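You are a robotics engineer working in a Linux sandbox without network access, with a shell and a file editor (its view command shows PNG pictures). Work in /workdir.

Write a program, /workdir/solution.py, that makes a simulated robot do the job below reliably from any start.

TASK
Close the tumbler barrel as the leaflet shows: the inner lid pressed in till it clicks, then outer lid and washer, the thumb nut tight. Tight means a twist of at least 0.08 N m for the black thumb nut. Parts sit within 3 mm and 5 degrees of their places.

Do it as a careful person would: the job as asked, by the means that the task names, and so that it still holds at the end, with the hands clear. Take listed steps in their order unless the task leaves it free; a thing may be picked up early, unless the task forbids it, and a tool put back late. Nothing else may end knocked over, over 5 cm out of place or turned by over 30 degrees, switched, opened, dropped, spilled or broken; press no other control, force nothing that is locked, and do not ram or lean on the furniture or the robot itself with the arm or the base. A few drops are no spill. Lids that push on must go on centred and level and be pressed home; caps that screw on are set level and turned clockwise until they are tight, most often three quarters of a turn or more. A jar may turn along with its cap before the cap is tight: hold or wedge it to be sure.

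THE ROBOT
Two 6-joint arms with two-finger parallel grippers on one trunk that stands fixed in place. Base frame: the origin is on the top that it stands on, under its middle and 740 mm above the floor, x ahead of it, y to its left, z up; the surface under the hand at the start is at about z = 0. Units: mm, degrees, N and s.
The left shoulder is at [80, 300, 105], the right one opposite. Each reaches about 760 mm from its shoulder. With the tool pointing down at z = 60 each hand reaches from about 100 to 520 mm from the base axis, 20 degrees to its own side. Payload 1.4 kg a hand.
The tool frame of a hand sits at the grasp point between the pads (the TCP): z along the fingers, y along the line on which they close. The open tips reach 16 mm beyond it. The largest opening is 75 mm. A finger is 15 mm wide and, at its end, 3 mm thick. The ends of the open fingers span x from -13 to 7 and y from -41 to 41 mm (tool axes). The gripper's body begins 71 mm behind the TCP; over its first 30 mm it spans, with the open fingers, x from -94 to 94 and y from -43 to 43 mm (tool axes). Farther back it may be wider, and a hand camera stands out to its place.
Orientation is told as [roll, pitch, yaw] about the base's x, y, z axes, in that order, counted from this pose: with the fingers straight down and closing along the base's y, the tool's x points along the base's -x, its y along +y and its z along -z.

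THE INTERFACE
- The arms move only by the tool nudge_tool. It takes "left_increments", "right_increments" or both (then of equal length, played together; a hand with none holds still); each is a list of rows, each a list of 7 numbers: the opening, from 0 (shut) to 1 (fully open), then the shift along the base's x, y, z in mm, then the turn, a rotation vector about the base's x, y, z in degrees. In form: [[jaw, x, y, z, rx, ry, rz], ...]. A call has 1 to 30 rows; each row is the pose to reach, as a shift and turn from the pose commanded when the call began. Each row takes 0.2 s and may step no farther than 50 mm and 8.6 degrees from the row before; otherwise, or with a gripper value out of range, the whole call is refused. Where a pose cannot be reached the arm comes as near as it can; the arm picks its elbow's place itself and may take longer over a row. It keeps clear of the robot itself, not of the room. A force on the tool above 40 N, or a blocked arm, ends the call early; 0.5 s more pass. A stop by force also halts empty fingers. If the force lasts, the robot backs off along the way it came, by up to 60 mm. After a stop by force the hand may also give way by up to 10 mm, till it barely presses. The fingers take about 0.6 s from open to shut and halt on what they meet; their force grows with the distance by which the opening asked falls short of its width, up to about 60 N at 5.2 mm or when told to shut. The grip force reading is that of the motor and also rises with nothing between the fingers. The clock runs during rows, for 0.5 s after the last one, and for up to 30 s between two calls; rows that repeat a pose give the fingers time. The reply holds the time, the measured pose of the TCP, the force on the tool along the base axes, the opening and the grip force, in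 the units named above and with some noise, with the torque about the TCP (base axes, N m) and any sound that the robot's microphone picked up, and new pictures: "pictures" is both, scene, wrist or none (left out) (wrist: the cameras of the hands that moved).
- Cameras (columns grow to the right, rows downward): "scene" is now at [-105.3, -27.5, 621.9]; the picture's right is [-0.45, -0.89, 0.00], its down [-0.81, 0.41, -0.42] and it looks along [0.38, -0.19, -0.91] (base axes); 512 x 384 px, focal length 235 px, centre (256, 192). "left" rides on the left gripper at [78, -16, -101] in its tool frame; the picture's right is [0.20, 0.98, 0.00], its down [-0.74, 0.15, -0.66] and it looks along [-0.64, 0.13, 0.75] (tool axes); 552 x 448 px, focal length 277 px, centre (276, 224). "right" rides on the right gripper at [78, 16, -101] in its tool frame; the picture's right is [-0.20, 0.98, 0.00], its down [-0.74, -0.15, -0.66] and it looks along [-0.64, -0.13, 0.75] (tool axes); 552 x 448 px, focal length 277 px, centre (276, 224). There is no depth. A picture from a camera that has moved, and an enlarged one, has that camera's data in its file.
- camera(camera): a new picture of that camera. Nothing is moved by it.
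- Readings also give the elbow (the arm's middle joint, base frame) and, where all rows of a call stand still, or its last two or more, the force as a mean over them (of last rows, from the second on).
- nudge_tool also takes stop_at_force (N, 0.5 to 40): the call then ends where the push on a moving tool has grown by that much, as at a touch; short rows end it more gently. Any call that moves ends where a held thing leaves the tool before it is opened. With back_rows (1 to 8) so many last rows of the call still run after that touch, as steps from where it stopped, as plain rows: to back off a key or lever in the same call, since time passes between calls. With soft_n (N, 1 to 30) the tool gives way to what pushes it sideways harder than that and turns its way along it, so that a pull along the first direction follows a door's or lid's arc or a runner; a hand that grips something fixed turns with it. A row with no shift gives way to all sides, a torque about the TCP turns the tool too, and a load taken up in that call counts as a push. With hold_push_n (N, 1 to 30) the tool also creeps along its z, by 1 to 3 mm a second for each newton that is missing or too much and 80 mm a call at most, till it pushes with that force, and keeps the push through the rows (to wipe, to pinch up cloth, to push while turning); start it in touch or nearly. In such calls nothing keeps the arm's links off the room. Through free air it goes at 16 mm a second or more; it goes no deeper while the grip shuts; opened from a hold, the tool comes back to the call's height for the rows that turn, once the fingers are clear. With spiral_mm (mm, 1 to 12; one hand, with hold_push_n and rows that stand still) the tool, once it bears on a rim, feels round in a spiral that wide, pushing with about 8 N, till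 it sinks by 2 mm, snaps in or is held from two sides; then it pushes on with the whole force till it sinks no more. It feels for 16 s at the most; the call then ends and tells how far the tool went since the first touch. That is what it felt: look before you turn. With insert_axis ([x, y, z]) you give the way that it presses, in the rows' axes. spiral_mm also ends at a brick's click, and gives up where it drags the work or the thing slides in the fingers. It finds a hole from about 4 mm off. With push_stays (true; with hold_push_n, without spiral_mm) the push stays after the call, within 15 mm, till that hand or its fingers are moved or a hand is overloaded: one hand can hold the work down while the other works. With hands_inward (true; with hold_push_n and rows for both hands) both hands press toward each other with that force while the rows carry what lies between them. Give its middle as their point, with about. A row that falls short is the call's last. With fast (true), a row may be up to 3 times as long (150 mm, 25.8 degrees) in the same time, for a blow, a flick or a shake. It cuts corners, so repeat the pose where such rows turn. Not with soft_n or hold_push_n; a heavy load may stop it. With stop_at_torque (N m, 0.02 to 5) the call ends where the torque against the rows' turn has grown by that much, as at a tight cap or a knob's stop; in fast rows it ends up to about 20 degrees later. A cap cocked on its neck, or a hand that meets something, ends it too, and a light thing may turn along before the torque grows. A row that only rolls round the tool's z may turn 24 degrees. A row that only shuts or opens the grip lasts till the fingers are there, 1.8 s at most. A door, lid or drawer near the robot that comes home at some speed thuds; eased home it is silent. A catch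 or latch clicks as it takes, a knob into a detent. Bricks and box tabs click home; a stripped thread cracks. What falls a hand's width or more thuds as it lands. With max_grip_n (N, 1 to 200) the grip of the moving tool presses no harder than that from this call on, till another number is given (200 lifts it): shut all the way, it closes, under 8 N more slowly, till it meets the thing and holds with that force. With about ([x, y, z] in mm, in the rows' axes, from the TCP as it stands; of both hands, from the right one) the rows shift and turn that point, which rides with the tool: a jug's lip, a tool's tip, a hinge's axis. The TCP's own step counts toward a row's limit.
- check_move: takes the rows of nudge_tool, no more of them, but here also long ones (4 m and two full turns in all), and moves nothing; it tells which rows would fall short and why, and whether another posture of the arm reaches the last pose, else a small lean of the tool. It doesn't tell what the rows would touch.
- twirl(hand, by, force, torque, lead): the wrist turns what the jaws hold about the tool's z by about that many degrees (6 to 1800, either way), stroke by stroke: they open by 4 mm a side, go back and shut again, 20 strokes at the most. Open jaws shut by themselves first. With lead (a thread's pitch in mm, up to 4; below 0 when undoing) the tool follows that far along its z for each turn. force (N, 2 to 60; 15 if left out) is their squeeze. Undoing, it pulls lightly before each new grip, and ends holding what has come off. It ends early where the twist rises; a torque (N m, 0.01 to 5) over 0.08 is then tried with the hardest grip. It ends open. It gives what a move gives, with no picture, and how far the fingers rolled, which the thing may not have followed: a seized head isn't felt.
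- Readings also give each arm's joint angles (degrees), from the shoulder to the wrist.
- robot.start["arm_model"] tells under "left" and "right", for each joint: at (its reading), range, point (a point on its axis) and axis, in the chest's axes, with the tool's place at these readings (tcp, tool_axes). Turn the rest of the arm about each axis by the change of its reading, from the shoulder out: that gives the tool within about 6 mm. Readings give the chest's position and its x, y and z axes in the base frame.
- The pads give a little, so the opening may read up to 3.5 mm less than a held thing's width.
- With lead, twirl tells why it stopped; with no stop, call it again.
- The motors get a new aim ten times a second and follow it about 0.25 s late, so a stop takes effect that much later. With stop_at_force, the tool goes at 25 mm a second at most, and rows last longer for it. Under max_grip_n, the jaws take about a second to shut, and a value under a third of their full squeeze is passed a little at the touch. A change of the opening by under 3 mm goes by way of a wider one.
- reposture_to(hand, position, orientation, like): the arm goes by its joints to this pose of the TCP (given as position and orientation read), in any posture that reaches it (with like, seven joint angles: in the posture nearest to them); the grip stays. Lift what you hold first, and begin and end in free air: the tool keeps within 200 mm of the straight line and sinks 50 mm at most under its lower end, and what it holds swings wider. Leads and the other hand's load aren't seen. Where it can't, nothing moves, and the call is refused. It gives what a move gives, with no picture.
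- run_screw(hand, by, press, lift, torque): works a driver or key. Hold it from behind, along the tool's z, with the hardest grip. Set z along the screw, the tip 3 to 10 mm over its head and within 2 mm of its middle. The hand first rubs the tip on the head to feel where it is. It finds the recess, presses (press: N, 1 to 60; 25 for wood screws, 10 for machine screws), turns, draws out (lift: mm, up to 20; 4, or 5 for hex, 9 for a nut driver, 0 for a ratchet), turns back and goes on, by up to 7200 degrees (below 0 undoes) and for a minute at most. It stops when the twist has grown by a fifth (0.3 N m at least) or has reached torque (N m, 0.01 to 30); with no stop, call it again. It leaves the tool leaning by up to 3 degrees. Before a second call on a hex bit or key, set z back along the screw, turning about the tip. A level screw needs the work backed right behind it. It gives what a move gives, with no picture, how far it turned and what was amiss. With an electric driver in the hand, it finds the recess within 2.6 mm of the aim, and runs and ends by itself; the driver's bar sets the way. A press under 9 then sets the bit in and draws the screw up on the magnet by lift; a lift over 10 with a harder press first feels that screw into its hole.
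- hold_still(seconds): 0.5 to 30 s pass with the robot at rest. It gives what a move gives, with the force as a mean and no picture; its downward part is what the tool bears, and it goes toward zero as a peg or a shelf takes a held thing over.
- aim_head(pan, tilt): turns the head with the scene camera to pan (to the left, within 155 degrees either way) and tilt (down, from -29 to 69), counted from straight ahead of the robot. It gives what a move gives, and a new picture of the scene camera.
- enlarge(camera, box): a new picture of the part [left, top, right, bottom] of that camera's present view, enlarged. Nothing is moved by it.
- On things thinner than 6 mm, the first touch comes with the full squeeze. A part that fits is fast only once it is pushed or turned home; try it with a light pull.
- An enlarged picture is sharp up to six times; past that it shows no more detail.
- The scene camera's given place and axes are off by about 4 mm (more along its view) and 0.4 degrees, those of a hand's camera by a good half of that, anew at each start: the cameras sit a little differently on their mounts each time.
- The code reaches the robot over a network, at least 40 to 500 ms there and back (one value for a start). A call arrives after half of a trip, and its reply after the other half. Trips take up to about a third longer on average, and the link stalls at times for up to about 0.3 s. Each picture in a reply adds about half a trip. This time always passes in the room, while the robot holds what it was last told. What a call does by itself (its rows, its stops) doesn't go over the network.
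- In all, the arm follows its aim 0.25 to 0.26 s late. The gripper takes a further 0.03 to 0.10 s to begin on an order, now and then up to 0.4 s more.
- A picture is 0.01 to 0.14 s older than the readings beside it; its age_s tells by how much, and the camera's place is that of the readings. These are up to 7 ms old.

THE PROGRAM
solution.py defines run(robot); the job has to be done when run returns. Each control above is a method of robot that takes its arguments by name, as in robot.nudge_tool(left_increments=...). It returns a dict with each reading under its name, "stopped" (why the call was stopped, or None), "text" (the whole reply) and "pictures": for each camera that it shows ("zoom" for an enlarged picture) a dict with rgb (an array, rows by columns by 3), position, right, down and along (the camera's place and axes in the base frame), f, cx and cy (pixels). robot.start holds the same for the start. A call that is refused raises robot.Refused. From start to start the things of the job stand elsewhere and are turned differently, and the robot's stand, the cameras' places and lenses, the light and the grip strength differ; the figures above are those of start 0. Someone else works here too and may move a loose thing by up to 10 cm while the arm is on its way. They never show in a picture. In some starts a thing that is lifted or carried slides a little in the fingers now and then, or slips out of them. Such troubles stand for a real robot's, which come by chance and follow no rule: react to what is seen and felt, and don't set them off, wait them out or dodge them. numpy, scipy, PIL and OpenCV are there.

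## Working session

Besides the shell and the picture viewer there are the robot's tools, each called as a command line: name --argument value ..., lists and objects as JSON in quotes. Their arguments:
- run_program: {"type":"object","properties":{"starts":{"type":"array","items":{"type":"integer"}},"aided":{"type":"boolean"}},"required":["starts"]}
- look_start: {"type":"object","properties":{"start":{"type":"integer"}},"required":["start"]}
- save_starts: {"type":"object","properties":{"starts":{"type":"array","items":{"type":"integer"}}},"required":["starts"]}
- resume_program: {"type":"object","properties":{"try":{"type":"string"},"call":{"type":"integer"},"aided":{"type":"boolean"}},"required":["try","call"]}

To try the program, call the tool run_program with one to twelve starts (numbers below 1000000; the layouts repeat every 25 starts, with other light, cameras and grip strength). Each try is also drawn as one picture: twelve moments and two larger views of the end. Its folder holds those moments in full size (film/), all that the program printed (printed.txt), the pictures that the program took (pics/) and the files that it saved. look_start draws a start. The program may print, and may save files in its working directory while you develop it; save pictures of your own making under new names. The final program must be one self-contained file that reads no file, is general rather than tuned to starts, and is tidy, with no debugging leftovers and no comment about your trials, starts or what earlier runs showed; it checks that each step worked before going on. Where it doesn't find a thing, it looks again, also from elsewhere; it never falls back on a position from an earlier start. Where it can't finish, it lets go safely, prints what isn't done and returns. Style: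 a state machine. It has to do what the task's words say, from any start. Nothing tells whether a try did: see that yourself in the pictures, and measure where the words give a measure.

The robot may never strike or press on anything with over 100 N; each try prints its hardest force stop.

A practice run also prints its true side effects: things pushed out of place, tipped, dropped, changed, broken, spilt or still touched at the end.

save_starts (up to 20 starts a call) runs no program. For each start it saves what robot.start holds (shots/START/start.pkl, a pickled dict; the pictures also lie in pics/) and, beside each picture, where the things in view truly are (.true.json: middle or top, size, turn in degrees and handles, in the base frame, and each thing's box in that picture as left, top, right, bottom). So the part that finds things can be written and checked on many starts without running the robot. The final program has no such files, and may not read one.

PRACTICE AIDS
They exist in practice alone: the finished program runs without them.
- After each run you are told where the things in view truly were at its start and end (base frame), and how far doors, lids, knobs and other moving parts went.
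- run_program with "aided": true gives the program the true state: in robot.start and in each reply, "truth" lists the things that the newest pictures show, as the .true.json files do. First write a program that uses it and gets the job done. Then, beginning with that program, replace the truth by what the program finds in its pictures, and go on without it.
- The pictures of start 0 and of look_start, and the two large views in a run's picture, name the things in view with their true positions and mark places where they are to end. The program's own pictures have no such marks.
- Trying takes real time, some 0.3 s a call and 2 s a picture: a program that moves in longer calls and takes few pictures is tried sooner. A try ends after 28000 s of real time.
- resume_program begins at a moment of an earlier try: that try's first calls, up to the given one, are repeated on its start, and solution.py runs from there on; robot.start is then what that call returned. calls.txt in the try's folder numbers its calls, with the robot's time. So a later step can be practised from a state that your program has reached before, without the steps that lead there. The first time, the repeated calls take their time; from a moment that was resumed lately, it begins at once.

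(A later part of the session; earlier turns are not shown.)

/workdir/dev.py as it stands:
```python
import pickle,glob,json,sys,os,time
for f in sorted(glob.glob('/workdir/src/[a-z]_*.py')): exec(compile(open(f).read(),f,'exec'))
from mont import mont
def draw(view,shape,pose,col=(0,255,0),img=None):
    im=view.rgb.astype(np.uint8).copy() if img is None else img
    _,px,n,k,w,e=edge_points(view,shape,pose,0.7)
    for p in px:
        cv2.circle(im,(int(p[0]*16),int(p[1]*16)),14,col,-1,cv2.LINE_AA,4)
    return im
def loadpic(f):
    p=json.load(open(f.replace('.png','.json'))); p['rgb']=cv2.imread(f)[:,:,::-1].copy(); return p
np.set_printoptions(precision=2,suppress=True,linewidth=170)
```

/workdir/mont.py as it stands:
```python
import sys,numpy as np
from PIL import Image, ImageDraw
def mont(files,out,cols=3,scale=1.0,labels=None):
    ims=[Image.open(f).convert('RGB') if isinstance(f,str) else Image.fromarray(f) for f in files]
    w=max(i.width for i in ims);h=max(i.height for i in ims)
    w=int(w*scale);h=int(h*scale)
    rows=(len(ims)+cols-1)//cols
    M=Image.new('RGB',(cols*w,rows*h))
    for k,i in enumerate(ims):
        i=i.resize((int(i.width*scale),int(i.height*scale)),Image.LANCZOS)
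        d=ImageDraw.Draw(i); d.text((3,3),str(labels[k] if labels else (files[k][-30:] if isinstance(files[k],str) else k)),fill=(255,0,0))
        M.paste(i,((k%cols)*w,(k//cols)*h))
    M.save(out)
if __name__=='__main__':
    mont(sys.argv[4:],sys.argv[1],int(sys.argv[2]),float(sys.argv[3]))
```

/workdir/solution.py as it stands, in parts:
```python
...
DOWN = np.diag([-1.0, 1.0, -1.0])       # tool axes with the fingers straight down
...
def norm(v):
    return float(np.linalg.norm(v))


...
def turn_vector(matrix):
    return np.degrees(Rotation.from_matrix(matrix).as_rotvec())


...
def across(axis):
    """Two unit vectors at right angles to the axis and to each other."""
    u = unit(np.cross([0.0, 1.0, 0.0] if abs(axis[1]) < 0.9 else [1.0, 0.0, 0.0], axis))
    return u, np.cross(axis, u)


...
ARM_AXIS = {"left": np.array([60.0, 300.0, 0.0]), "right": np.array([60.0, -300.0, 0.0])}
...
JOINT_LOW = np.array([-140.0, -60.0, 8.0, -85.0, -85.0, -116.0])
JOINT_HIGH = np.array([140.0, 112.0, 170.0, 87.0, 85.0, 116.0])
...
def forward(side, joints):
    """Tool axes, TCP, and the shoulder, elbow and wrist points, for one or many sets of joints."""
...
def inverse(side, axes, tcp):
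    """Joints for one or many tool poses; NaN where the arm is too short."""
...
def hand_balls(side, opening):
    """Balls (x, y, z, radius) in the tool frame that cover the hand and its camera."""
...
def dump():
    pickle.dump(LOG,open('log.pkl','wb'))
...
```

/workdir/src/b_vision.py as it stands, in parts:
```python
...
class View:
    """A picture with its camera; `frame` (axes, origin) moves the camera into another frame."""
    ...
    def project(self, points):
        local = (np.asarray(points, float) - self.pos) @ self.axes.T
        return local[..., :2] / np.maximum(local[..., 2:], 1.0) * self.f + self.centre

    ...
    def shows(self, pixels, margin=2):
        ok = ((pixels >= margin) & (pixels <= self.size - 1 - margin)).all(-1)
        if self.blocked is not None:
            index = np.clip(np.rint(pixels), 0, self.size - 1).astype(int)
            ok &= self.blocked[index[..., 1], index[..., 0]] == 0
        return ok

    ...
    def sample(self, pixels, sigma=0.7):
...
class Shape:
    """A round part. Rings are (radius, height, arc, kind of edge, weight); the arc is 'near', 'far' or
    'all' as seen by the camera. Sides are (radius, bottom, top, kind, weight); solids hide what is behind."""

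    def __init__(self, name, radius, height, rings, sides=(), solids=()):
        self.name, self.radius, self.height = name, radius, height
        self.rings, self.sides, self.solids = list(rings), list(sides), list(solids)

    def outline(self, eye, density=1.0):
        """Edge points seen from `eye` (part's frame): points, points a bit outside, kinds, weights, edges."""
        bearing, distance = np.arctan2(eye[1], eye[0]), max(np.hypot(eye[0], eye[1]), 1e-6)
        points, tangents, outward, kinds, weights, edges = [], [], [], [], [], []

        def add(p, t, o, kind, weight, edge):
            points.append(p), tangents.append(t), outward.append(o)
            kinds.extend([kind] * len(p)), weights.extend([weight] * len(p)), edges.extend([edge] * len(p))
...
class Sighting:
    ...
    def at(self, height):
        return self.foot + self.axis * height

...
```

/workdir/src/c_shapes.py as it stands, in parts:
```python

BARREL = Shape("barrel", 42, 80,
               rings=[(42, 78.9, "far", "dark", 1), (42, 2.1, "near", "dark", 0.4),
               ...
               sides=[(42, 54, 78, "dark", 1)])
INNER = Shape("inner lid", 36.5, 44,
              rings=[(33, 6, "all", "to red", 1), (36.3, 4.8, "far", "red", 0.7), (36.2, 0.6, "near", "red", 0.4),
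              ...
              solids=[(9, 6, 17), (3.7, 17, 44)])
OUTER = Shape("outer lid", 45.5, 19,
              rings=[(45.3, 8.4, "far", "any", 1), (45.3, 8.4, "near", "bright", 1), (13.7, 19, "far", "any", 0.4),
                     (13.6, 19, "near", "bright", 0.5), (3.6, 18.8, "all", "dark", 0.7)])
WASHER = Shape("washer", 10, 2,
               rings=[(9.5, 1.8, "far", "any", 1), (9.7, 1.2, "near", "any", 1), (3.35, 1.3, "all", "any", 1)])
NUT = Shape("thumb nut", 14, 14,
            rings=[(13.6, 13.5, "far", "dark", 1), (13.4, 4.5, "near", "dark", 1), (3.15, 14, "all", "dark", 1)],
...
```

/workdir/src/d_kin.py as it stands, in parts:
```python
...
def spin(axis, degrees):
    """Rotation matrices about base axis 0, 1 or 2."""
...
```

View /workdir/start0/pics/000_scene.png

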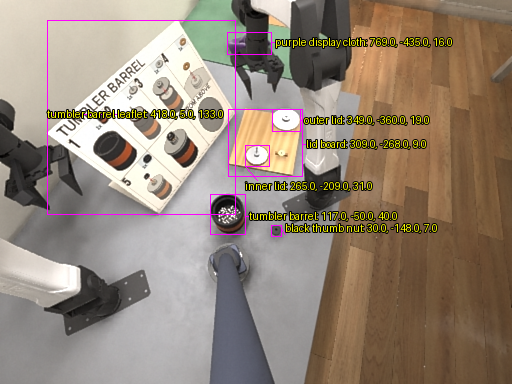

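```bash
cd /workdir && cat t6.py; cat t9.py; cat exp.py; ls runs/008_start4 runs/008_start4/*; python3 mont.py v/m.png 4 0.8 shots/{1,4,10,13,19,21,22,23}/pics/*scene.png
```

```text
exec(open('dev.py').read())
from scipy.optimize import least_squares
MA=Rotation.from_matrix(np.array([[-.203,.9792,0],[-.7386,-.1531,-.6566],[-.6429,-.1332,.7543]])).as_matrix(); MP=np.array([78.25,16.2,-100.05])
H={'tumbler barrel':70,'inner lid':6,'outer lid':8}
def rmat(o): return Rotation.from_euler('xyz',o,degrees=True).as_matrix()@DOWN
for run in ['006_start3','006_start28','006_start7']:
    O=pickle.load(open(f'v/obs_{run}.pkl','rb'))
    L=pickle.load(open(f'runs/{run}/log.pkl','rb')); Q=np.array([inverse('right',rmat(r['right_orientation']),np.array(r['right_position'])) for t,r in L])
    sg=np.array([np.clip((Q[o['k']+1]-Q[o['k']])/1.5,-1,1) for o in O])
    R=np.array([o['caxes'].T@MA for o in O]); p=np.array([o['cpos'] for o in O])-R@MP
    q=inverse('right',R,p); h=np.array([H[o['n']] for o in O])[:,None]
    c=np.array([o['c'] for o in O])+UP*h; ax=np.array([o['axis'] for o in O]); ft=np.array([o['foot'] for o in O])+ax*h
    keys=sorted(set(map(tuple,c))); idx=np.array([keys.index(tuple(x)) for x in c]); ty=np.array([list(H).index(o['n']) for o in O])
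    _,_,(s_,e_,w_)=forward('right',q); rad=lambda X:np.hypot(*(X-ARM_AXIS['right'])[:,:2].T)
    def model(parts):
        sizes={'off':6,'mount':6,'base':3,'obj':3*len(keys),'sag':4,'lash':6,'scale':3,'gain':6}
        def res(x,show=False):
            X={};i=0
            for n in sizes:
                if n in parts: X[n]=x[i:i+sizes[n]]; i+=sizes[n]
                else: X[n]=np.zeros(sizes[n])
            qq=q+X['off']+X['lash']*sg+X['gain']*(q-[30,5,100,78,0,0])/57.3
            qq[:,1]+=X['sag'][0]*(rad(w_)-280)/200; qq[:,3]+=X['sag'][1]*(q[:,1:4].sum(1)-180)/57; qq[:,4]+=X['sag'][2]*q[:,4]/57;qq[:,2]+=X['sag'][3]*(q[:,1:4].sum(1)-180)/57
            Rt,pt,_=forward('right',qq); pt=pt+X['base']
            Ct=turn(X['mount'][3:])@MA.T
            P=pt+np.einsum('nij,nj->ni',Rt,MP+X['mount'][:3]+(ft*(1+X['scale'][ty,None]/100))@Ct.T); A=np.einsum('nij,nj->ni',Rt,ax@Ct.T)
            e=P-c-X['obj'].reshape(-1,3)[idx]; a=np.degrees(A[:,:2])
            if show:
                print(parts[4:],'rms',np.sqrt((e**2).mean(0)),np.sqrt((a**2).mean(0)),'med',np.median(abs(e),0),np.median(abs(a),0))
                R0,p0,_=forward('right',Q[0]+X['off']); print('      home err',p0+X['base']-forward('right',Q[0])[1])
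                return X,e,np.einsum('nji,nj->ni',Rt,A-UP)[:,:2]*57.3
            rob=lambda r:np.sign(r)*np.sqrt(2*(np.sqrt(1+r*r)-1))
            return np.r_[rob(e.ravel()*2),rob(a.ravel()*2),X['off']/5,X['mount'][:3]/2,X['mount'][3:]/.25,X['obj']/.4,X['base']/30,X['sag']/3,X['lash'],X['scale'],X['gain']/2]
        s=least_squares(res,np.zeros(sum(sizes[n] for n in parts)))
        return res(s.x,True)
    print(run)
    b=['off','mount','obj','base']
    for parts in [b,b+['scale'],b+['scale','sag'],b+['scale','sag','lash'],b+['scale','lash','gain']]:
        X,e,a=model(parts)
        print('     ',{n:X[n].round(2).tolist() for n in parts if n!='obj'})
    for t in range(3): print(list(H)[t],'tilt bias',a[ty==t].mean(0),a[ty==t].std(0),'pos',e[ty==t].std(0))
exec(open('dev.py').read())
us=np.arange(-240,240,1.)+.5; vs=np.arange(340,-30,-1.)-.5
U,Vv=np.meshgrid(us,vs); A=[]
for i in range(40):
    s=pickle.load(open(f'shots/{i}/start.pkl','rb')); v=View(s['pictures']['scene'])
    t=[o for o in json.load(open(f'shots/{i}/pics/000_scene.true.json'))['things'] if 'leaflet' in o['name']][0]
    R=turn([0,0,t['yaw']]); c=np.array(t['centre'])*[1,1,0]
    P=np.stack([U,-96.5+Vv*.5,Vv*.866],-1)@R.T+c
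    im=v.sample(v.project(P),.3); A.append(im/np.percentile(im[50:330,40:440],80,axis=(0,1))*230)
M=np.median(A,0); np.save('v/leaf.npy',M)
mont([np.clip(M,0,255).astype(np.uint8)]+[np.clip(A[k],0,255).astype(np.uint8) for k in (4,19)],'v/a.png',3,1)
g=M.mean(-1); print(us[np.argsort(-abs(np.gradient(g[200:330].mean(0))))[:8]]); print(vs[np.argsort(-abs(np.gradient(g[:,60:420].mean(1))))[:12]])
def run(robot):
    f=open('out.txt','w')
    def P(*a): print(*a,file=f); f.flush()
    a=A(robot,'right')
    def S(t): P(t,a.p,a.last['right_orientation'],a.last['right_ft_force'],a.last.get('right_mean force',''),a.last['t'],a.last['stopped'] or '')
    a.jaw=0
    a.go([330,-380,110],DOWN); S('go')
    for i in range(3): a.last=robot.hold_still(seconds=0.5); S('hold')
    for i in range(3): a.rows([[0,0,0,0,0,0,0]]); S('zero')
    a.rows([[0,0,0,-20,0,0,0]]); S('down')
    for i in range(3): a.last=robot.hold_still(seconds=0.5); S('hold')
    a.rows([[0,0,0,-20,0,0,0]]*3); S('down3')
    for i in range(2): a.last=robot.hold_still(seconds=0.5); S('hold')
    t=np.array([330,-380,40.])
    for i in range(8):
        a.rows([[0,*(t-a.p)*(1 if i<2 else .7),0,0,0]]*2); S('servo')
    for i in range(14):
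        a.rows([[0,*((t-a.p)[:2]*.7),-3,0,0,0]]*2); S('press')
    a.rows([[0,0,0,30,0,0,0]]*2); S('up')
    a.rows([[0,0,0,-3*i,0,0,0] for i in range(1,12)],stop_at_force=6); S('touch'); P(a.last['text'][:200].replace('\n','|'))
    a.rows([[0,0,0,0,0,0,0]]*8,hold_push_n=8); S('push8'); P(a.last['text'][:200].replace('\n','|'))
    a.rows([[0,0,0,0,0,0,0]]*2); S('zero')
    a.rows([[0,0,0,10,0,0,0]]*2); S('up10')
    a.rows([[0,0,0,40,0,0,0]]*2); S('up40')
runs/008_start4/calls.txt
runs/008_start4/film.png
runs/008_start4/out.txt
runs/008_start4/printed.txt
runs/008_start4/solution.py

runs/008_start4:
calls.txt
film
film.png
out.txt
pics
printed.txt
solution.py

runs/008_start4/film:
00_0s.png
01_6s.png
02_11s.png
03_11s.png
04_16s.png
05_22s.png
06_28s.png
07_33s.png
08_40s.png
09_40s.png
10_46s.png
11_46s.png

runs/008_start4/pics:
000_left.json
000_left.png
000_right.json
000_right.png
000_scene.json
000_scene.png
```

View /workdir/v/m.png

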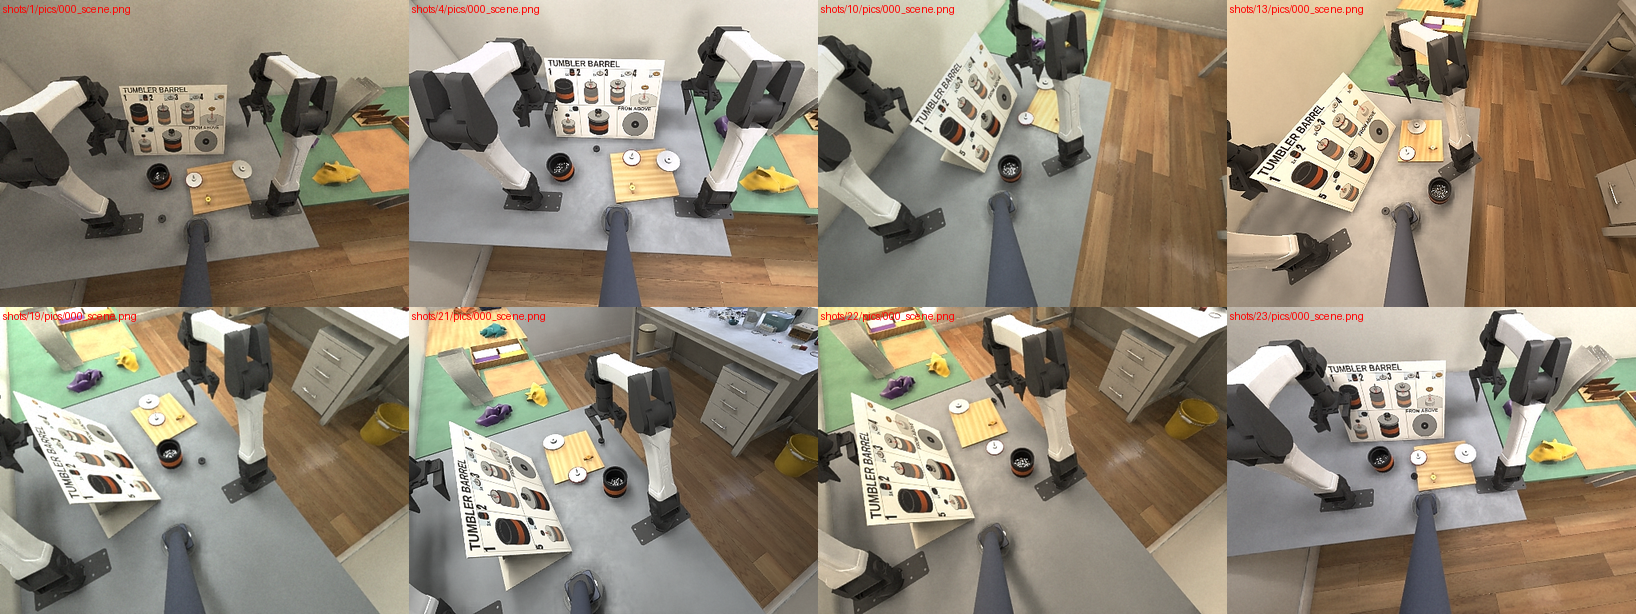

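```bash
cd /workdir && cat runs/008_start4/out.txt; python3 -c "
import numpy as np,cv2
M=np.load('v/leaf.npy'); cv2.imwrite('v/a.png',cv2.resize(np.clip(M,0,255).astype(np.uint8)[:,:,::-1],None,fx=1.5,fy=1.5))"
```

```text
go [ 329.  -380.8  109.4] [0.1, 0.2, 0.2] [-0.8, 0.4, -0.8]  2.4 
hold [ 329.1 -380.8  109.4] [0.0, 0.2, 0.2] [1.0, -0.8, 0.3] [1.0, 0.04, 0.1] 3.5 
hold [ 329.1 -380.8  109.4] [0.0, 0.2, 0.2] [1.1, -0.3, -0.3] [0.98, 0.51, -0.26] 4.6 
hold [ 329.1 -380.8  109.4] [0.0, 0.2, 0.2] [-0.1, -0.2, 0.3] [0.8, 0.4, 0.22] 5.7 
zero [ 329.1 -380.8  109.4] [0.0, 0.2, 0.2] [0.3, -0.3, -1.0] [0.99, 0.19, 0.08] 6.5 
zero [ 329.1 -380.8  109.4] [0.0, 0.2, 0.2] [0.8, 0.4, -0.7] [0.94, 0.32, 0.08] 7.3 
zero [ 329.1 -380.9  109.4] [0.0, 0.2, 0.2] [1.2, 0.1, 0.3] [0.86, 0.17, -0.06] 8.1 
down [ 329.8 -381.5   92.3] [-0.1, -0.4, 0.2] [6.7, -0.5, 2.2]  8.9 
hold [ 329.5 -381.3   92.2] [-0.1, -0.3, 0.2] [-0.2, 0.4, 0.4] [1.15, 0.09, 0.79] 9.9 
hold [ 329.5 -381.3   92.1] [-0.1, -0.3, 0.2] [1.3, 0.1, 0.9] [0.84, 0.05, 0.83] 11.0 
hold [ 329.4 -381.3   92.1] [-0.1, -0.3, 0.2] [1.6, 0.9, 1.2] [0.96, 0.15, 0.78] 12.1 
down3 [ 330.9 -381.3   72.2] [-0.1, -0.3, 0.2] [0.7, -1.6, 0.4] [1.43, 0.11, 1.98] 13.3 
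hold [ 330.8 -381.3   72.2] [-0.1, -0.3, 0.2] [0.6, 0.4, 0.5] [0.4, 0.17, 0.75] 14.4 
hold [ 330.8 -381.3   72.1] [-0.1, -0.3, 0.2] [-0.6, -0.3, 0.9] [0.22, -0.07, 0.97] 15.5 
servo [ 329.4 -380.4   40.6] [-0.1, -0.2, 0.4] [0.8, 0.5, 1.5]  16.5 
servo [ 329.5 -381.1   39.9] [-0.1, -0.3, 0.3] [-0.4, 0.6, 0.3]  17.5 
servo [ 329.3 -380.3   40.3] [-0.1, -0.2, 0.4] [0.0, -0.3, 1.1]  18.5 
servo [ 329.4 -379.8   40.3] [-0.1, -0.2, 0.4] [-0.1, 0.2, 0.4]  19.5 
servo [ 329.8 -379.9   39.9] [-0.1, -0.3, 0.4] [-0.2, -0.3, -0.1]  20.5 
servo [ 329.8 -379.9   39.9] [-0.1, -0.3, 0.4] [-1.3, -0.5, 0.4]  21.5 
servo [ 329.6 -380.1   39.7] [-0.1, -0.2, 0.3] [-1.1, 0.0, -0.3]  22.5 
servo [ 329.8 -379.7   39.2] [0.0, -0.1, 0.3] [-1.9, 0.7, -0.5]  23.5 
press [ 331.7 -380.3   37.3] [-0.1, -0.4, 0.3] [-0.4, -0.6, 0.1]  24.5 
press [ 330.6 -380.5   34.1] [-0.1, -0.3, 0.2] [-0.4, -0.3, 0.8]  25.5 
press [ 329.4 -380.1   31.5] [0.0, -0.2, 0.2] [0.4, -0.6, 0.7]  26.5 
press [ 329.7 -379.5   28.5] [-0.1, -0.4, 0.3] [0.1, -0.5, 0.5]  27.5 
press [ 329.9 -379.6   25.8] [-0.1, -0.4, 0.3] [-0.3, 0.1, 0.7]  28.5 
press [ 330.3 -379.6   22.6] [-0.1, -0.4, 0.3] [-0.6, 0.0, 1.0]  29.5 
press [ 330.3 -379.8   19.5] [-0.1, -0.3, 0.3] [0.5, -0.5, -0.2]  30.5 
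press [ 330.8 -380.2   16.2] [-0.1, -0.3, 0.2] [0.7, 1.2, 1.3]  31.5 
press [ 331.2 -380.    15.4] [-0.1, -0.4, 0.3] [1.9, -0.2, 2.7]  32.5 
press [ 331.1 -380.5   15.2] [-0.1, -0.4, 0.2] [4.6, -1.6, 6.1]  33.5 
press [ 330.9 -380.6   15.1] [-0.2, -0.8, 0.2] [3.0, -0.7, 7.3]  34.5 
press [ 330.9 -380.4   15. ] [-0.2, -0.9, 0.3] [4.6, -0.6, 10.2]  35.5 
press [ 331.  -379.9   14.6] [-0.2, -0.9, 0.3] [4.8, -1.8, 11.5]  36.5 
press [ 331.  -380.    14.5] [-0.2, -0.9, 0.3] [4.5, -1.6, 13.2]  37.5 
up [ 320.8 -377.7   21.3] [0.2, 1.0, 0.3] [-2.4, 0.0, -4.4]  38.5 
touch [ 324.6 -378.9   16.5] [-0.1, -0.2, 0.3] [-1.6, 0.6, 0.4]  40.3 stopped in row 6 (right hand): the force on the tool changed by as much as was asked; the commanded pose now lies on the row's line, as far along as the tool got
t: 40.3|left_position: [306.2, 296.7, 127.3]|left_orientation: [-0.3, 0.7, 0.0]|left_ft_force: [-0.3, 0.0, -0.4]|left_ft_torque: [0.0, -0.02, 0.02]|left_grip_width: 74.9|left_gripper_force: 0.0|left_j
push8 [ 324.7 -378.5   15.1] [-0.1, -0.3, 0.3] [1.9, -0.5, 9.5] [1.87, -0.79, 8.2] 42.5 
t: 42.5|left_position: [306.2, 296.7, 127.3]|left_orientation: [-0.3, 0.7, 0.0]|left_ft_force: [0.3, -0.6, -0.8]|left_mean force: [0.03, -0.03, -0.11]|left_ft_torque: [0.0, 0.01, 0.01]|left_grip_width
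zero [ 324.7 -378.5   15.1] [-0.1, -0.3, 0.3] [1.6, -0.6, 8.4] [1.92, -1.05, 9.01] 43.5 
up10 [ 324.7 -378.2   15.5] [-0.1, -0.3, 0.3] [0.5, -0.6, 1.3]  44.5 
up40 [ 323.1 -377.7   48.7] [0.0, -0.1, 0.3] [-0.2, 0.1, -1.4]  45.5 
```

```bash
cd /workdir && cat > t10.py <<'EOF'
exec(open('dev.py').read())
M=np.load('v/leaf.npy'); g=M.mean(-1)[40:340,30:450]
T=cv2.resize(cv2.GaussianBlur(g,(0,0),4),(28,20),interpolation=cv2.INTER_AREA)
T=np.clip(np.rint((T-T.min())/(T.max()-T.min())*9),0,9).astype(int)
print('\n'.join(''.join(map(str,r)) for r in T))
EOF
python3 t10.py
```

```text
9887668878777766799999999999
9887777788877777789999999999
8899973689987768998766999868
8999975899987779998777999878
8853369999889998767899999999
8610017997568997545799987999
8500006984337997555899987999
8500016983336996444798877888
8511227984346987334787776778
8610127984447987334887766777
7875578898678888756877766677
6688852799976888887767667788
7888876898741478889986568888
8886799997553557889854445788
8887789897344447888644344588
8876678886011117888543034588
8854568886111127888543234588
7843358886111127888644444688
7853358888310148888864446888
6766677777766677777877677777
```

```bash
cd /workdir && cat > src/e_scene.py <<'EOF'

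# ---------------------------------------------------------------- finding things with the head camera

# Brightness of the leaflet's printed face in cells of 15 mm, from the top left.
LEAFLET_PRINT = np.array([[float(cell) for cell in row] for row in """
    9887668878777766799999999999 9887777788877777789999999999 8899973689987768998766999868
    8999975899987779998777999878 8853369999889998767899999999 8610017997568997545799987999
    8500006984337997555899987999 8500016983336996444798877888 8511227984346987334787776778
    8610127984447987334887766777 7875578898678888756877766677 6688852799976888887767667788
    7888876898741478889986568888 8886799997553557889854445788 8887789897344447888644344588
    8876678886011117888543034588 8854568886111127888543234588 7843358886111127888644444688
    7853358888310148888864446888 6766677777766677777877677777""".split()], np.float32)
BOARD_HALF, BOARD_TOP, RIB_TOP = np.array([115.0, 100.0]), 9.0, 17.0


def grid(*ranges):
    return np.stack(np.meshgrid(*ranges, indexing="ij"), -1).reshape(-1, len(ranges))


def laid_out(points, places):
    """Points of a thing's own frame in the base frame, for each of its places (x, y, yaw)."""
    return np.einsum("nij,kj->nki", spin(2, places[:, 2]), points) + (places * [1, 1, 0])[:, None]


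def best_place(score, places, pace):
    """The place (x, y, yaw) that scores best among those given, refined by ever smaller steps."""
    scores = np.concatenate([score(chunk, True) for chunk in np.array_split(places, len(places) // 3000 + 1)])
    found = []
    for place in places[np.argsort(-scores)[:6]]:
        for size in (1, 0.6, 0.35, 0.2, 0.1, 0.05):
            near = place + grid(*[np.linspace(-1, 1, 5)] * 3) * pace * size
            fine = score(near, False)
            place = near[fine.argmax()]
        found.append((float(fine.max()), tuple(place)))
    merit, place = max(found)
    return np.array(place), merit


def find_leaflet(view):
    """The leaflet's place (x, y, yaw), or None."""
    def score(places, coarse):
        cell = 30.0 if coarse else 15.0
        wanted = cv2.resize(LEAFLET_PRINT, None, fx=15 / cell, fy=15 / cell, interpolation=cv2.INTER_AREA).ravel()
        up, sideways = grid(np.arange(300 - cell / 2, 0, -cell), np.arange(-210 + cell / 2, 210, cell)).T
        pixels = view.project(laid_out(np.stack([sideways, 0.5 * up - 96.5, 0.866 * up], 1), places))
        shown = view.shows(pixels)
        count = np.maximum(shown.sum(1, keepdims=True), 1)
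        a, b = view.sample(pixels, view.f * cell / 1900).mean(-1) * shown, wanted * shown
        a, b = ((x - x.sum(1, keepdims=True) / count) * shown for x in (a, b))
        return (a * b).sum(1) / np.sqrt((a * a).sum(1) * (b * b).sum(1) + 1e3) * np.sqrt(shown.mean(1))

    places = grid(np.arange(100, 700, 25.0), np.arange(-500, 500, 25.0), np.arange(-180, 180, 10.0))
    facing = (spin(2, places[:, 2])[:, :2, 1] * (places[:, :2] - view.pos[:2])).sum(1) > -100
    place, merit = best_place(score, places[facing], np.array([20.0, 20.0, 8.0]))
    return place if merit > 0.6 else None
EOF
cat > t11.py <<'EOF'
exec(open('dev.py').read())
bp=best_place
def best_place(*a):
    global mer
    p,mer=bp(*a); return p,mer
for i in range(40):
    s=pickle.load(open(f'shots/{i}/start.pkl','rb')); v=View(s['pictures']['scene'])
    t=[o for o in json.load(open(f'shots/{i}/pics/000_scene.true.json'))['things'] if 'leaflet' in o['name']][0]
    t0=time.time(); p=find_leaflet(v)
    print(i,None if p is None else p-[*t['centre'][:2],t['yaw']],round(mer,2),round(time.time()-t0,1),s['left_position'],s['right_position'],s['head pan, tilt'])
EOF
python3 t11.py
```

```text
0 [-4.  -6.   0.2] 0.98 1.3 [307.4, 296.8, 112.3] [398.4, -296.2, 119.3] [-26.7, 64.9]
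1 [-6.5  3.  -0.6] 0.97 1.0 [306.4, 296.5, 125.5] [397.2, -296.4, 120.3] [-6.4, 56.2]
2 [ 6.   4.  -0.4] 0.96 1.0 [306.3, 296.9, 126.8] [398.4, -296.8, 119.0] [-32.9, 54.7]
3 [ 3.  -3.5  0.2] 0.94 1.1 [309.2, 296.1, 113.1] [398.7, -296.8, 121.3] [-24.1, 55.4]
4 [-3.5 -4.5 -0.8] 0.93 1.0 [306.2, 296.8, 127.3] [398.9, -296.5, 119.2] [2.4, 60.4]
5 [2.  0.  0.2] 0.94 1.0 [307.7, 296.6, 117.7] [397.7, -296.2, 119.0] [-11.3, 58.4]
6 [-2.5  8.5  0.2] 0.96 1.1 [306.8, 296.0, 127.1] [399.5, -296.7, 119.0] [-27.4, 61.1]
7 [-1.   4.   0.8] 0.98 0.8 [301.3, 296.7, 145.8] [398.7, -296.2, 116.4] [-16.3, 58.3]
8 [-4.   0.  -0.6] 0.97 0.8 [305.6, 297.0, 133.4] [397.6, -296.5, 122.2] [-4.4, 65.4]
9 [-5.5  2.   0.4] 0.97 0.8 [306.2, 297.3, 128.0] [399.1, -296.5, 119.1] [-9.9, 62.1]
10 [ 5.  -4.  -0.2] 0.98 0.8 [386.8, 216.9, 130.5] [400.6, -296.3, 116.6] [-25.3, 64.4]
11 [12.5  5.5 -0.6] 0.97 0.8 [306.2, 296.6, 127.0] [398.5, -296.1, 118.8] [-17.5, 53.5]
12 [ 7.5  7.5 -0.4] 0.95 0.8 [307.4, 296.5, 122.0] [398.2, -296.6, 119.0] [-35.7, 53.3]
13 [ 2.   1.  -0.6] 0.95 0.8 [305.4, 298.5, 130.0] [398.3, -295.9, 124.1] [-33.6, 61.6]
14 [-2.5  2.5  1.4] 0.97 0.8 [387.8, 220.2, 131.7] [397.8, -296.3, 126.1] [-23.0, 61.2]
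15 [-6.5  0.  -0.4] 0.98 0.8 [307.5, 296.5, 119.1] [398.1, -296.1, 119.6] [-18.2, 64.1]
16 [ 7.   6.  -0.4] 0.92 0.8 [305.9, 297.0, 134.9] [399.8, -296.9, 116.9] [1.4, 61.6]
17 [-3.5  7.5 -0.8] 0.87 0.9 [306.3, 296.7, 151.2] [398.7, -296.3, 120.1] [9.6, 64.6]
18 [-0.5  2.  -0.2] 0.97 0.8 [307.5, 296.9, 120.8] [398.6, -296.4, 119.1] [-39.4, 54.0]
19 [ 0.  -1.5  0.2] 0.95 0.9 [399.1, 296.4, 115.0] [396.2, -296.2, 121.3] [-28.5, 60.1]
20 [ 6.5 -0.5 -0.8] 0.85 0.9 [308.6, 296.5, 115.6] [398.0, -296.8, 119.0] [21.4, 58.4]
21 [1.5 1.5 0.4] 0.97 0.8 [397.8, 296.4, 111.9] [398.7, -296.4, 119.0] [-28.7, 50.9]
22 [ 6.   2.5 -0.2] 0.96 0.8 [397.4, 296.2, 107.9] [399.0, -296.4, 116.7] [-31.1, 59.7]
23 [4.  4.5 0.4] 0.84 0.8 [305.8, 296.6, 131.7] [399.2, -296.6, 118.3] [-6.4, 64.9]
24 [ 5.5 -2.  -0.2] 0.91 0.8 [306.5, 296.3, 121.6] [398.4, -296.1, 118.8] [-20.2, 61.0]
25 [ -1. -10.   0.] 0.97 0.8 [307.2, 296.7, 112.4] [397.9, -296.2, 119.1] [-12.5, 66.0]
26 [13.   2.  -0.4] 0.95 0.8 [306.1, 296.5, 125.4] [397.5, -296.2, 120.5] [-15.8, 62.2]
27 [-4.5 -0.5 -0.8] 0.97 0.8 [306.3, 296.9, 126.8] [398.4, -296.8, 118.7] [-25.7, 61.9]
28 [-2.5  1.   0.6] 0.95 0.8 [309.3, 296.1, 112.9] [398.7, -297.0, 121.4] [-37.9, 59.7]
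29 [-5.5 -4.5 -1. ] 0.93 0.8 [306.3, 296.8, 127.2] [399.1, -296.8, 119.0] [3.1, 63.5]
30 [ 2.5 -5.5  0.4] 0.98 0.8 [308.1, 296.5, 117.5] [397.8, -296.1, 119.0] [-14.2, 56.0]
31 [-5.5 -3.   0. ] 0.98 0.8 [307.0, 296.0, 127.3] [399.5, -296.7, 118.7] [-16.7, 56.7]
32 [ 6.5 -2.   0. ] 0.97 0.8 [301.4, 296.7, 145.8] [398.7, -296.3, 116.2] [-12.2, 58.4]
33 [-5.   2.5 -0.2] 0.92 0.8 [305.9, 297.1, 133.3] [397.6, -296.6, 122.2] [-11.4, 63.8]
34 [-1.  -1.  -0.2] 0.97 0.8 [306.1, 297.3, 127.9] [399.1, -296.6, 119.1] [-15.5, 62.9]
35 [ 8.  -1.5  0.2] 0.96 0.8 [386.7, 217.1, 130.7] [400.6, -296.3, 116.5] [-32.8, 55.4]
36 [-2.  -4.   0.2] 0.94 0.8 [306.3, 296.5, 127.3] [398.6, -296.3, 118.9] [-48.0, 57.4]
37 [ 7.5 -2.   0. ] 0.96 0.8 [307.2, 296.6, 122.1] [398.4, -296.7, 119.0] [-35.3, 60.5]
38 [ 4.5 -1.   0.2] 0.95 0.9 [305.5, 298.7, 130.2] [398.5, -295.8, 124.1] [-16.6, 66.5]
39 [-5.  -3.   0.2] 0.96 0.8 [387.6, 220.4, 131.8] [398.0, -296.6, 126.1] [-34.7, 65.2]
```

```bash
cd /workdir && cat > src/f_room.py <<'EOF'

# ---------------------------------------------------------------- what stands in the way

POLE = (np.array([0.0, 0.0, 0.0]), np.array([-130.0, 0.0, 620.0]), 30.0)
PARKED = np.array([0.0, -25.0, 85.0, 85.0, 0.0, 0.0])


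def to_segment(points, a, b):
    along = np.clip(((points - a) * (b - a)).sum(-1) / ((b - a) ** 2).sum(-1), 0, 1)
    return np.linalg.norm(points - a - along[..., None] * (b - a), axis=-1)


def to_box(points, middle, half):
    over = np.abs(points - middle) - half
    return np.linalg.norm(np.maximum(over, 0), axis=-1) + np.minimum(over.max(-1), 0)


def to_post(points, foot, radius, top):
    """Distance to an upright cylinder."""
    out, up = np.hypot(points[..., 0] - foot[0], points[..., 1] - foot[1]) - radius, points[..., 2] - top
    return np.hypot(np.maximum(out, 0), np.maximum(up, 0)) + np.minimum(np.maximum(out, up), 0)


def own_frame(points, place):
    """Points in the frame of a thing at (x, y, yaw)."""
    return (points - place * [1, 1, 0]) @ spin(2, place[2])


class Room:
    """The things on the table, as far as they are known."""

    def __init__(self):
        self.leaflet = self.board = None
        self.parts = {}

    def to_leaflet(self, points):
        if self.leaflet is None:
            return np.full(points.shape[:-1], 1e3)
        x, y, z = np.moveaxis(own_frame(points, self.leaflet), -1, 0)
        section = np.max([0.5 * z - 0.866 * (y + 96.5), 0.988 * (y - 98) + 0.155 * z, z - 266], 0)
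        return np.where(section > 0, np.hypot(section, np.maximum(np.abs(x) - 210, 0)),
                        np.maximum(section, np.abs(x) - 210))

    def past_board(self, points):
        """How far points lie outside the board's outline; negative inside."""
        if self.board is None:
            return np.full(np.shape(points)[:-1], 1e3)
        return to_box(own_frame(np.asarray(points), self.board)[..., :2], 0, BOARD_HALF)

    def ground(self, points):
        return np.where(self.past_board(points) < 0, BOARD_TOP, 0.0)

    def to_ground(self, points):
        over_board = np.hypot(np.maximum(self.past_board(points), 0), np.maximum(points[..., 2] - BOARD_TOP, 0))
        return np.minimum(points[..., 2], over_board)

    def to_things(self, points, ignore=()):
        distance = np.minimum(self.to_leaflet(points), to_segment(points, *POLE[:2]) - POLE[2])
        distance = np.minimum(distance, to_post(points, POLE[0], 48, 20))
        for axis in ARM_AXIS.values():
            distance = np.minimum(distance, to_post(points, axis, 45, 140))
            distance = np.minimum(distance, to_box(points, axis, [38, 100, 8]))
        for shape, part in self.parts.items():
            if shape not in ignore:
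                rise = shape.radius * np.hypot(*part.axis[:2])
                for radius, top in shape.bulk:
                    distance = np.minimum(distance, to_post(points, part.at(top), radius, part.at(top)[2] + rise))
        return distance
EOF
cat > src/g_arm.py <<'EOF'

# ---------------------------------------------------------------- an arm with its hand and camera

EYE_AXES = {"right": Rotation.from_matrix([[-0.203, 0.9792, 0], [-0.7386, -0.1531, -0.6566],
                                           [-0.6429, -0.1332, 0.7543]]).as_matrix()}
EYE_AXES["left"] = EYE_AXES["right"] * [[-1, 1, -1], [1, -1, 1], [1, -1, 1]]
EYE_PLACE = {"right": np.array([78.25, 16.2, -100.05]), "left": np.array([78.25, -16.2, -100.05])}
FULL_OPENING = 75.0
TIP = 15.0                              # the fingertips lie this far beyond the TCP
# What may be amiss in the readings: six joint offsets, the wrist's sag, a shift, a turn of the camera.
ERROR_SIZES = np.array([0.7, 1.3, 1.3, 3.5, 1.5, 3.0, 0.8, 4.0, 4.0, 4.0, 0.2, 0.2, 0.2])
USUAL_ERRORS = np.array([0, 0, 0, 0, 0, 0, -1.8, 0, 0, 0, 0, 0, 0], float)


class Trouble(Exception):
    """A step did not work out."""


class Arm:
    """Moves one arm by where its tool truly is: the readings are corrected by what its camera has seen."""

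    def __init__(self, robot, side, room):
        self.robot, self.side, self.room = robot, side, room
        self.reading = robot.start
        self.first_joints = self.joints
        self.opening = FULL_OPENING
        self.errors = USUAL_ERRORS.copy()
        self.eye = EYE_PLACE[side].copy()
        self.margin = 40.0
        self.load = None
        self.marks = []

    # -- readings and their errors

    def read(self, name):
        return np.array(self.reading[f"{self.side}_{name}"], float)

    @property
    def read_pose(self):
        return Rotation.from_euler("xyz", self.read("orientation"), degrees=True).as_matrix() @ DOWN, self.read("position")

    @property
    def joints(self):
        return inverse(self.side, *self.read_pose)

    def bent(self, joints, errors):
        true = joints + errors[:6]
        true[..., 3] += errors[6] * np.radians(joints[..., 1:4].sum(-1) - 180)
        return true

    def shift(self, errors):
        """The readings are about right where the arm began."""
        return (errors[7:10] + forward(self.side, self.first_joints)[1]
                - forward(self.side, self.bent(self.first_joints, errors))[1])

    def pose(self, joints=None, errors=None):
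        """The true tool axes and TCP."""
        errors = self.errors if errors is None else errors
        axes, tcp, _ = forward(self.side, self.bent(self.joints if joints is None else joints, errors))
        return axes, tcp + self.shift(errors)

    def joints_for(self, axes, tcp):
        true = inverse(self.side, axes, tcp - self.shift(self.errors))
        joints = true
        for _ in range(3):
            joints = joints + true - self.bent(joints, self.errors)
        return joints

    # -- keeping clear

    def clearance(self, joints, ignore=(), opening=None, ground=True):
        """The least gap between the arm with its load and anything else, for one or many sets of joints."""
        joints = np.nan_to_num(joints)
        axes, tcp = self.pose(joints)
        shoulder, elbow, wrist = (p[..., None, :] for p in forward(self.side, joints)[2])
        balls = hand_balls(self.side, self.opening if opening is None else opening)
        if self.load is not None:
            shape, held = self.load
            u, v = across(held.axis)
            rim = [held.at(5) + (shape.radius - 5) * (np.cos(a) * u + np.sin(a) * v) for a in np.arange(8) * np.pi / 4]
            balls = np.vstack([balls, np.column_stack([rim, np.full(8, 7.0)])])
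            ignore = (*ignore, shape)
        hand = tcp[..., None, :] + np.einsum("...ij,kj->...ki", axes, balls[:, :3])
        own = (to_segment(hand, shoulder, elbow) - 25 - balls[:, 3]).min(-1)
        links = [elbow + (wrist - elbow) * t for t in (0, 0.33, 0.66, 1)] + [(shoulder + elbow) / 2]
        points = np.concatenate([hand] + links, -2)
        distance = self.room.to_things(points, ignore)
        other = ARM_AXIS["left" if self.side == "right" else "right"]
        distance = np.minimum(distance, to_box(points, other + [70, 0, 300], [220, 60, 300]))
        if ground:
            distance = np.minimum(distance, self.room.to_ground(points))
        return np.minimum(own, (distance - np.r_[balls[:, 3], 50, 50, 42, 42, 35]).min(-1))

    def plan(self, goal, ignore=()):
        """Joints to pass on a short way to the goal that keeps clear of everything."""
        start = self.joints
        need = min(0.6 * self.margin, self.clearance(np.array([start, goal]), ignore).min() - 3)
        t = np.linspace(0, 1, 10)[:, None]

        def rate(vias, t=t):
            ends = np.concatenate([np.tile(start, (len(vias), 1, 1)), vias, np.tile(goal, (len(vias), 1, 1))], 1)
            way = (ends[:, :-1, None] * (1 - t) + ends[:, 1:, None] * t).reshape(len(vias), -1, 6)
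            gap = self.clearance(way, ignore)
            steps = np.linalg.norm(np.diff(way, axis=1) * [5, 5, 4, 3, 3, 1.5], axis=-1)
            lack = np.maximum(self.margin - gap, 0) + 8 * np.maximum(need + 2 - gap, 0)
            return (steps * (1 + 0.3 * (lack[:, 1:] + lack[:, :-1]))).sum(1), gap.min(1)

        best = np.array([start + (goal - start) * k / 3 for k in (1, 2)])
        cost, gap = (x[0] for x in rate(best[None], np.linspace(0, 1, 20)[:, None]))
        if gap > min(self.margin, need + 1 + 0.3 * self.margin * (need >= 0.6 * self.margin)):
            return [goal]
        chance = np.random.default_rng(0)
        lifted = np.array([np.r_[end[0], PARKED[1:5], end[5]] for end in (start, goal)])
        for spread in (0, 20, 12, 25, 8, 5, 12, 3, 2):
            if spread:
                vias = best + chance.normal(0, spread, (90, 2, 6)) * [1, 0.7, 0.7, 0.7, 0.5, 1.5]
            else:
                vias = np.array([start, goal]) + (lifted - [start, goal]) * chance.random((90, 2, 1))
            vias = np.clip(vias, JOINT_LOW + 1, JOINT_HIGH - 1)
            costs = rate(vias)[0]
            if costs.min() < cost:
                best, cost = vias[costs.argmin()], costs.min()
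        if rate(best[None], np.linspace(0, 1, 30)[:, None])[1][0] < need:
            raise Trouble(f"the {self.side} arm has no free way")
        return [*best, goal]

    # -- moving

    def play(self, rows, **options):
        """Runs rows of (shift, turn) and gives the reason for a stop, if any."""
        jaw = min(max(self.opening / FULL_OPENING, 0.0), 1.0)
        rows = [[jaw, *map(float, row)] for row in rows]
        self.reading = self.robot.nudge_tool(**{self.side + "_increments": rows}, **options)
        return self.reading["stopped"]

    def rows_along(self, joints, pace=35.0):
        """Rows that lead evenly through the given sets of joints, from the first one on."""
        corners = np.arange(len(joints))
        for count in range(1, 200):
            t = np.linspace(0, corners[-1], count + 1)
            axes, tcp, _ = forward(self.side, np.stack([np.interp(t, corners, q) for q in np.transpose(joints)], 1))
            turns = turn_vector(axes[1:] @ axes[:-1].transpose(0, 2, 1))
            if np.linalg.norm(np.diff(tcp, axis=0), axis=1).max() <= pace and np.linalg.norm(turns, axis=1).max() <= 7.5:
                break
        return np.hstack([tcp[1:] - tcp[0], turn_vector(axes[1:] @ axes[0].T)])

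    def sweep(self, goal):
        """Straight to the goal by the joints."""
        for _ in range(4):
            rows = self.rows_along([self.joints, goal])
            stopped = self.play(rows[:24])
            if stopped:
                raise Trouble(f"the {self.side} arm was stopped on its way: {stopped}")
            if len(rows) <= 24:
                return

    def travel(self, goal, ignore=()):
        """To the goal, round whatever is in the way."""
        for joints in self.plan(goal, ignore):
            self.sweep(joints)
        if norm(self.pose()[1] - self.pose(goal)[1]) > 25:
            raise Trouble(f"the {self.side} arm fell short")

    def park(self):
        if np.abs(self.joints - PARKED).max() > 4:
            self.travel(PARKED)
EOF
python3 - <<'EOF'
import re
s=open('/workdir/src/b_vision.py').read()
s=s.replace('''    'all' as seen by the camera. Sides are (radius, bottom, top, kind, weight); solids hide what is behind."""

    def __init__(self, name, radius, height, rings, sides=(), solids=()):
        self.name, self.radius, self.height = name, radius, height
''','''    'all' as seen by the camera. Sides are (radius, bottom, top, kind, weight); solids hide what is behind.
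    The bulk is a stack of cylinders (radius, top)."""

    def __init__(self, name, bulk, rings, sides=(), solids=()):
        self.name, self.bulk, self.radius, self.height = name, bulk, bulk[0][0], bulk[-1][1]
''')
open('/workdir/src/b_vision.py','w').write(s)
s=open('/workdir/src/c_shapes.py').read()
s=s.replace('"barrel", 42, 80,','"barrel", [(42, 80)],').replace('"inner lid", 36.5, 44,','"inner lid", [(36.5, 6), (9, 17), (3, 44)],').replace('"outer lid", 45.5, 19,','"outer lid", [(45.5, 8.5), (14, 19)],').replace('"washer", 10, 2,','"washer", [(10, 2)],').replace('"thumb nut", 14, 14,','"thumb nut", [(14, 14)],')
open('/workdir/src/c_shapes.py','w').write(s)
EOF
cat > exp.py <<'EOF'
import pickle,time
def run(robot):
    room=Room(); room.leaflet=find_leaflet(View(robot.start['pictures']['scene']))
    arms=[Arm(robot,s,room) for s in ('left','right')]
    for a in arms:
        t=time.time(); c=a.clearance(a.joints); p=a.plan(PARKED); a.park(); print(a.side,round(c),len(p),round(time.time()-t,1),np.abs(a.joints-PARKED).max().round(1))
    r=robot.aim_head(pan=-15,tilt=60); base=r['pictures']['scene']; v=View(base)
    px=v.project(grid([-70,300,650],[-540,330],[0])); lo=np.maximum(px.min(0),0); hi=np.minimum(px.max(0),v.size)
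    w=int(np.ceil(max((hi-lo)[0]/2,(hi-lo)[1]/2*4/3)/4)*4); h=w*3//4
    lo=np.clip(np.rint((lo+hi)/2-[w,h]),0,v.size-[2*w,2*h]).astype(int)
    tiles=[robot.enlarge(camera='scene',box=[int(lo[0]+i*w),int(lo[1]+j*h),int(lo[0]+i*w+w),int(lo[1]+j*h+h)])['pictures']['zoom'] for j in (0,1) for i in (0,1)]
    pickle.dump(dict(base=base,tiles=tiles,truth=r.get('truth'),joints=[a.joints for a in arms],leaflet=room.leaflet,lo=lo,w=w),open('survey.pkl','wb'))
EOF
cat > mk.sh <<'EOF'
#!/bin/bash
cd /workdir; cat src/[a-z]_*.py "$@" > solution.py
EOF
./mk.sh exp.py
cat > t12.py <<'EOF'
exec(open('dev.py').read())
class R: pass
for i in range(25):
    r=R(); r.start=pickle.load(open(f'shots/{i}/start.pkl','rb'))
    room=Room(); t=[o for o in json.load(open(f'shots/{i}/pics/000_scene.true.json'))['things'] if 'leaflet' in o['name']][0]
    room.leaflet=np.array([*t['centre'][:2],t['yaw']])
    out=[]
    for s in ('left','right'):
        a=Arm(r,s,room); t0=time.time()
        try: p=a.plan(PARKED); n=len(p)
        except Trouble as e: n=e
        out+=[round(a.clearance(a.joints)),round(a.clearance(PARKED)),round(a.clearance(np.linspace(a.joints,PARKED,30)).min()),n,round(time.time()-t0,1),'|']
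    print(i,*out)
EOF
python3 t12.py
```

```text
0 3 50 3 1 0.0 | 55 50 50 1 0.0 |
1 61 50 50 1 0.0 | 55 50 50 1 0.0 |
2 42 50 37 3 0.5 | 55 50 50 1 0.0 |
3 2 50 2 1 0.0 | 55 50 50 1 0.0 |
4 41 50 41 1 0.0 | 55 50 50 1 0.0 |
5 12 50 12 1 0.0 | 55 50 50 1 0.0 |
6 26 50 26 1 0.0 | 55 50 50 1 0.0 |
7 28 45 19 3 0.5 | 55 50 50 1 0.0 |
8 35 50 35 3 0.5 | 55 50 50 1 0.0 |
9 26 50 24 1 0.0 | 55 50 50 1 0.0 |
10 55 50 50 1 0.0 | 51 50 50 1 0.0 |
11 22 50 22 1 0.0 | 55 50 50 1 0.0 |
12 25 50 25 1 0.0 | 55 50 50 1 0.0 |
13 7 15 -4 3 0.5 | 55 50 50 1 0.0 |
14 26 50 26 1 0.0 | 55 50 50 1 0.0 |
15 46 50 46 1 0.0 | 55 50 50 1 0.0 |
16 25 50 25 1 0.0 | 55 50 50 1 0.0 |
17 46 50 46 1 0.0 | 55 50 50 1 0.0 |
18 12 50 12 1 0.0 | 55 50 50 1 0.0 |
19 -12 50 -12 1 0.0 | 55 50 50 1 0.0 |
20 46 50 46 1 0.0 | 55 50 50 1 0.0 |
21 48 50 48 1 0.0 | 55 50 50 1 0.0 |
22 35 50 35 3 0.5 | 55 50 50 1 0.0 |
23 26 50 26 1 0.0 | 55 50 50 1 0.0 |
24 29 50 29 3 0.5 | 55 50 50 1 0.0 |
```

```bash
cd /workdir && python3 - <<'EOF'
s=open('src/g_arm.py').read()
s=s.replace('''    def park(self):
        if np.abs(self.joints - PARKED).max() > 4:
''','''    def set_opening(self, opening, **options):
        self.opening = opening
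        return self.play([np.zeros(6)], **options)

    def park(self):
        if np.abs(self.joints - PARKED).max() > 4:
            if self.load is None:
                self.set_opening(4.0)
''')
open('src/g_arm.py','w').write(s)
EOF
./mk.sh exp.py; sed -i 's/a=Arm(r,s,room);/a=Arm(r,s,room); a.opening=4;/' t12.py; python3 t12.py | awk '{printf "%s:%s,%s,%s,%s  ",$1,$2,$3,$4,$5}'
```

```text
0:35,50,35,3  1:62,50,50,1  2:62,50,50,1  3:35,50,35,3  4:41,50,41,1  5:45,50,45,1  6:55,50,50,1  7:54,50,48,1  8:62,50,50,1  9:54,50,50,1  10:55,50,50,1  11:53,50,50,1  12:54,50,50,1  13:10,33,10,1  14:26,50,26,1  15:62,50,50,1  16:24,50,24,1  17:41,50,41,1  18:41,50,41,1  19:14,50,14,1  20:47,50,47,1  21:55,50,50,1  22:55,50,50,1  23:28,50,28,3  24:61,50,50,1  
```

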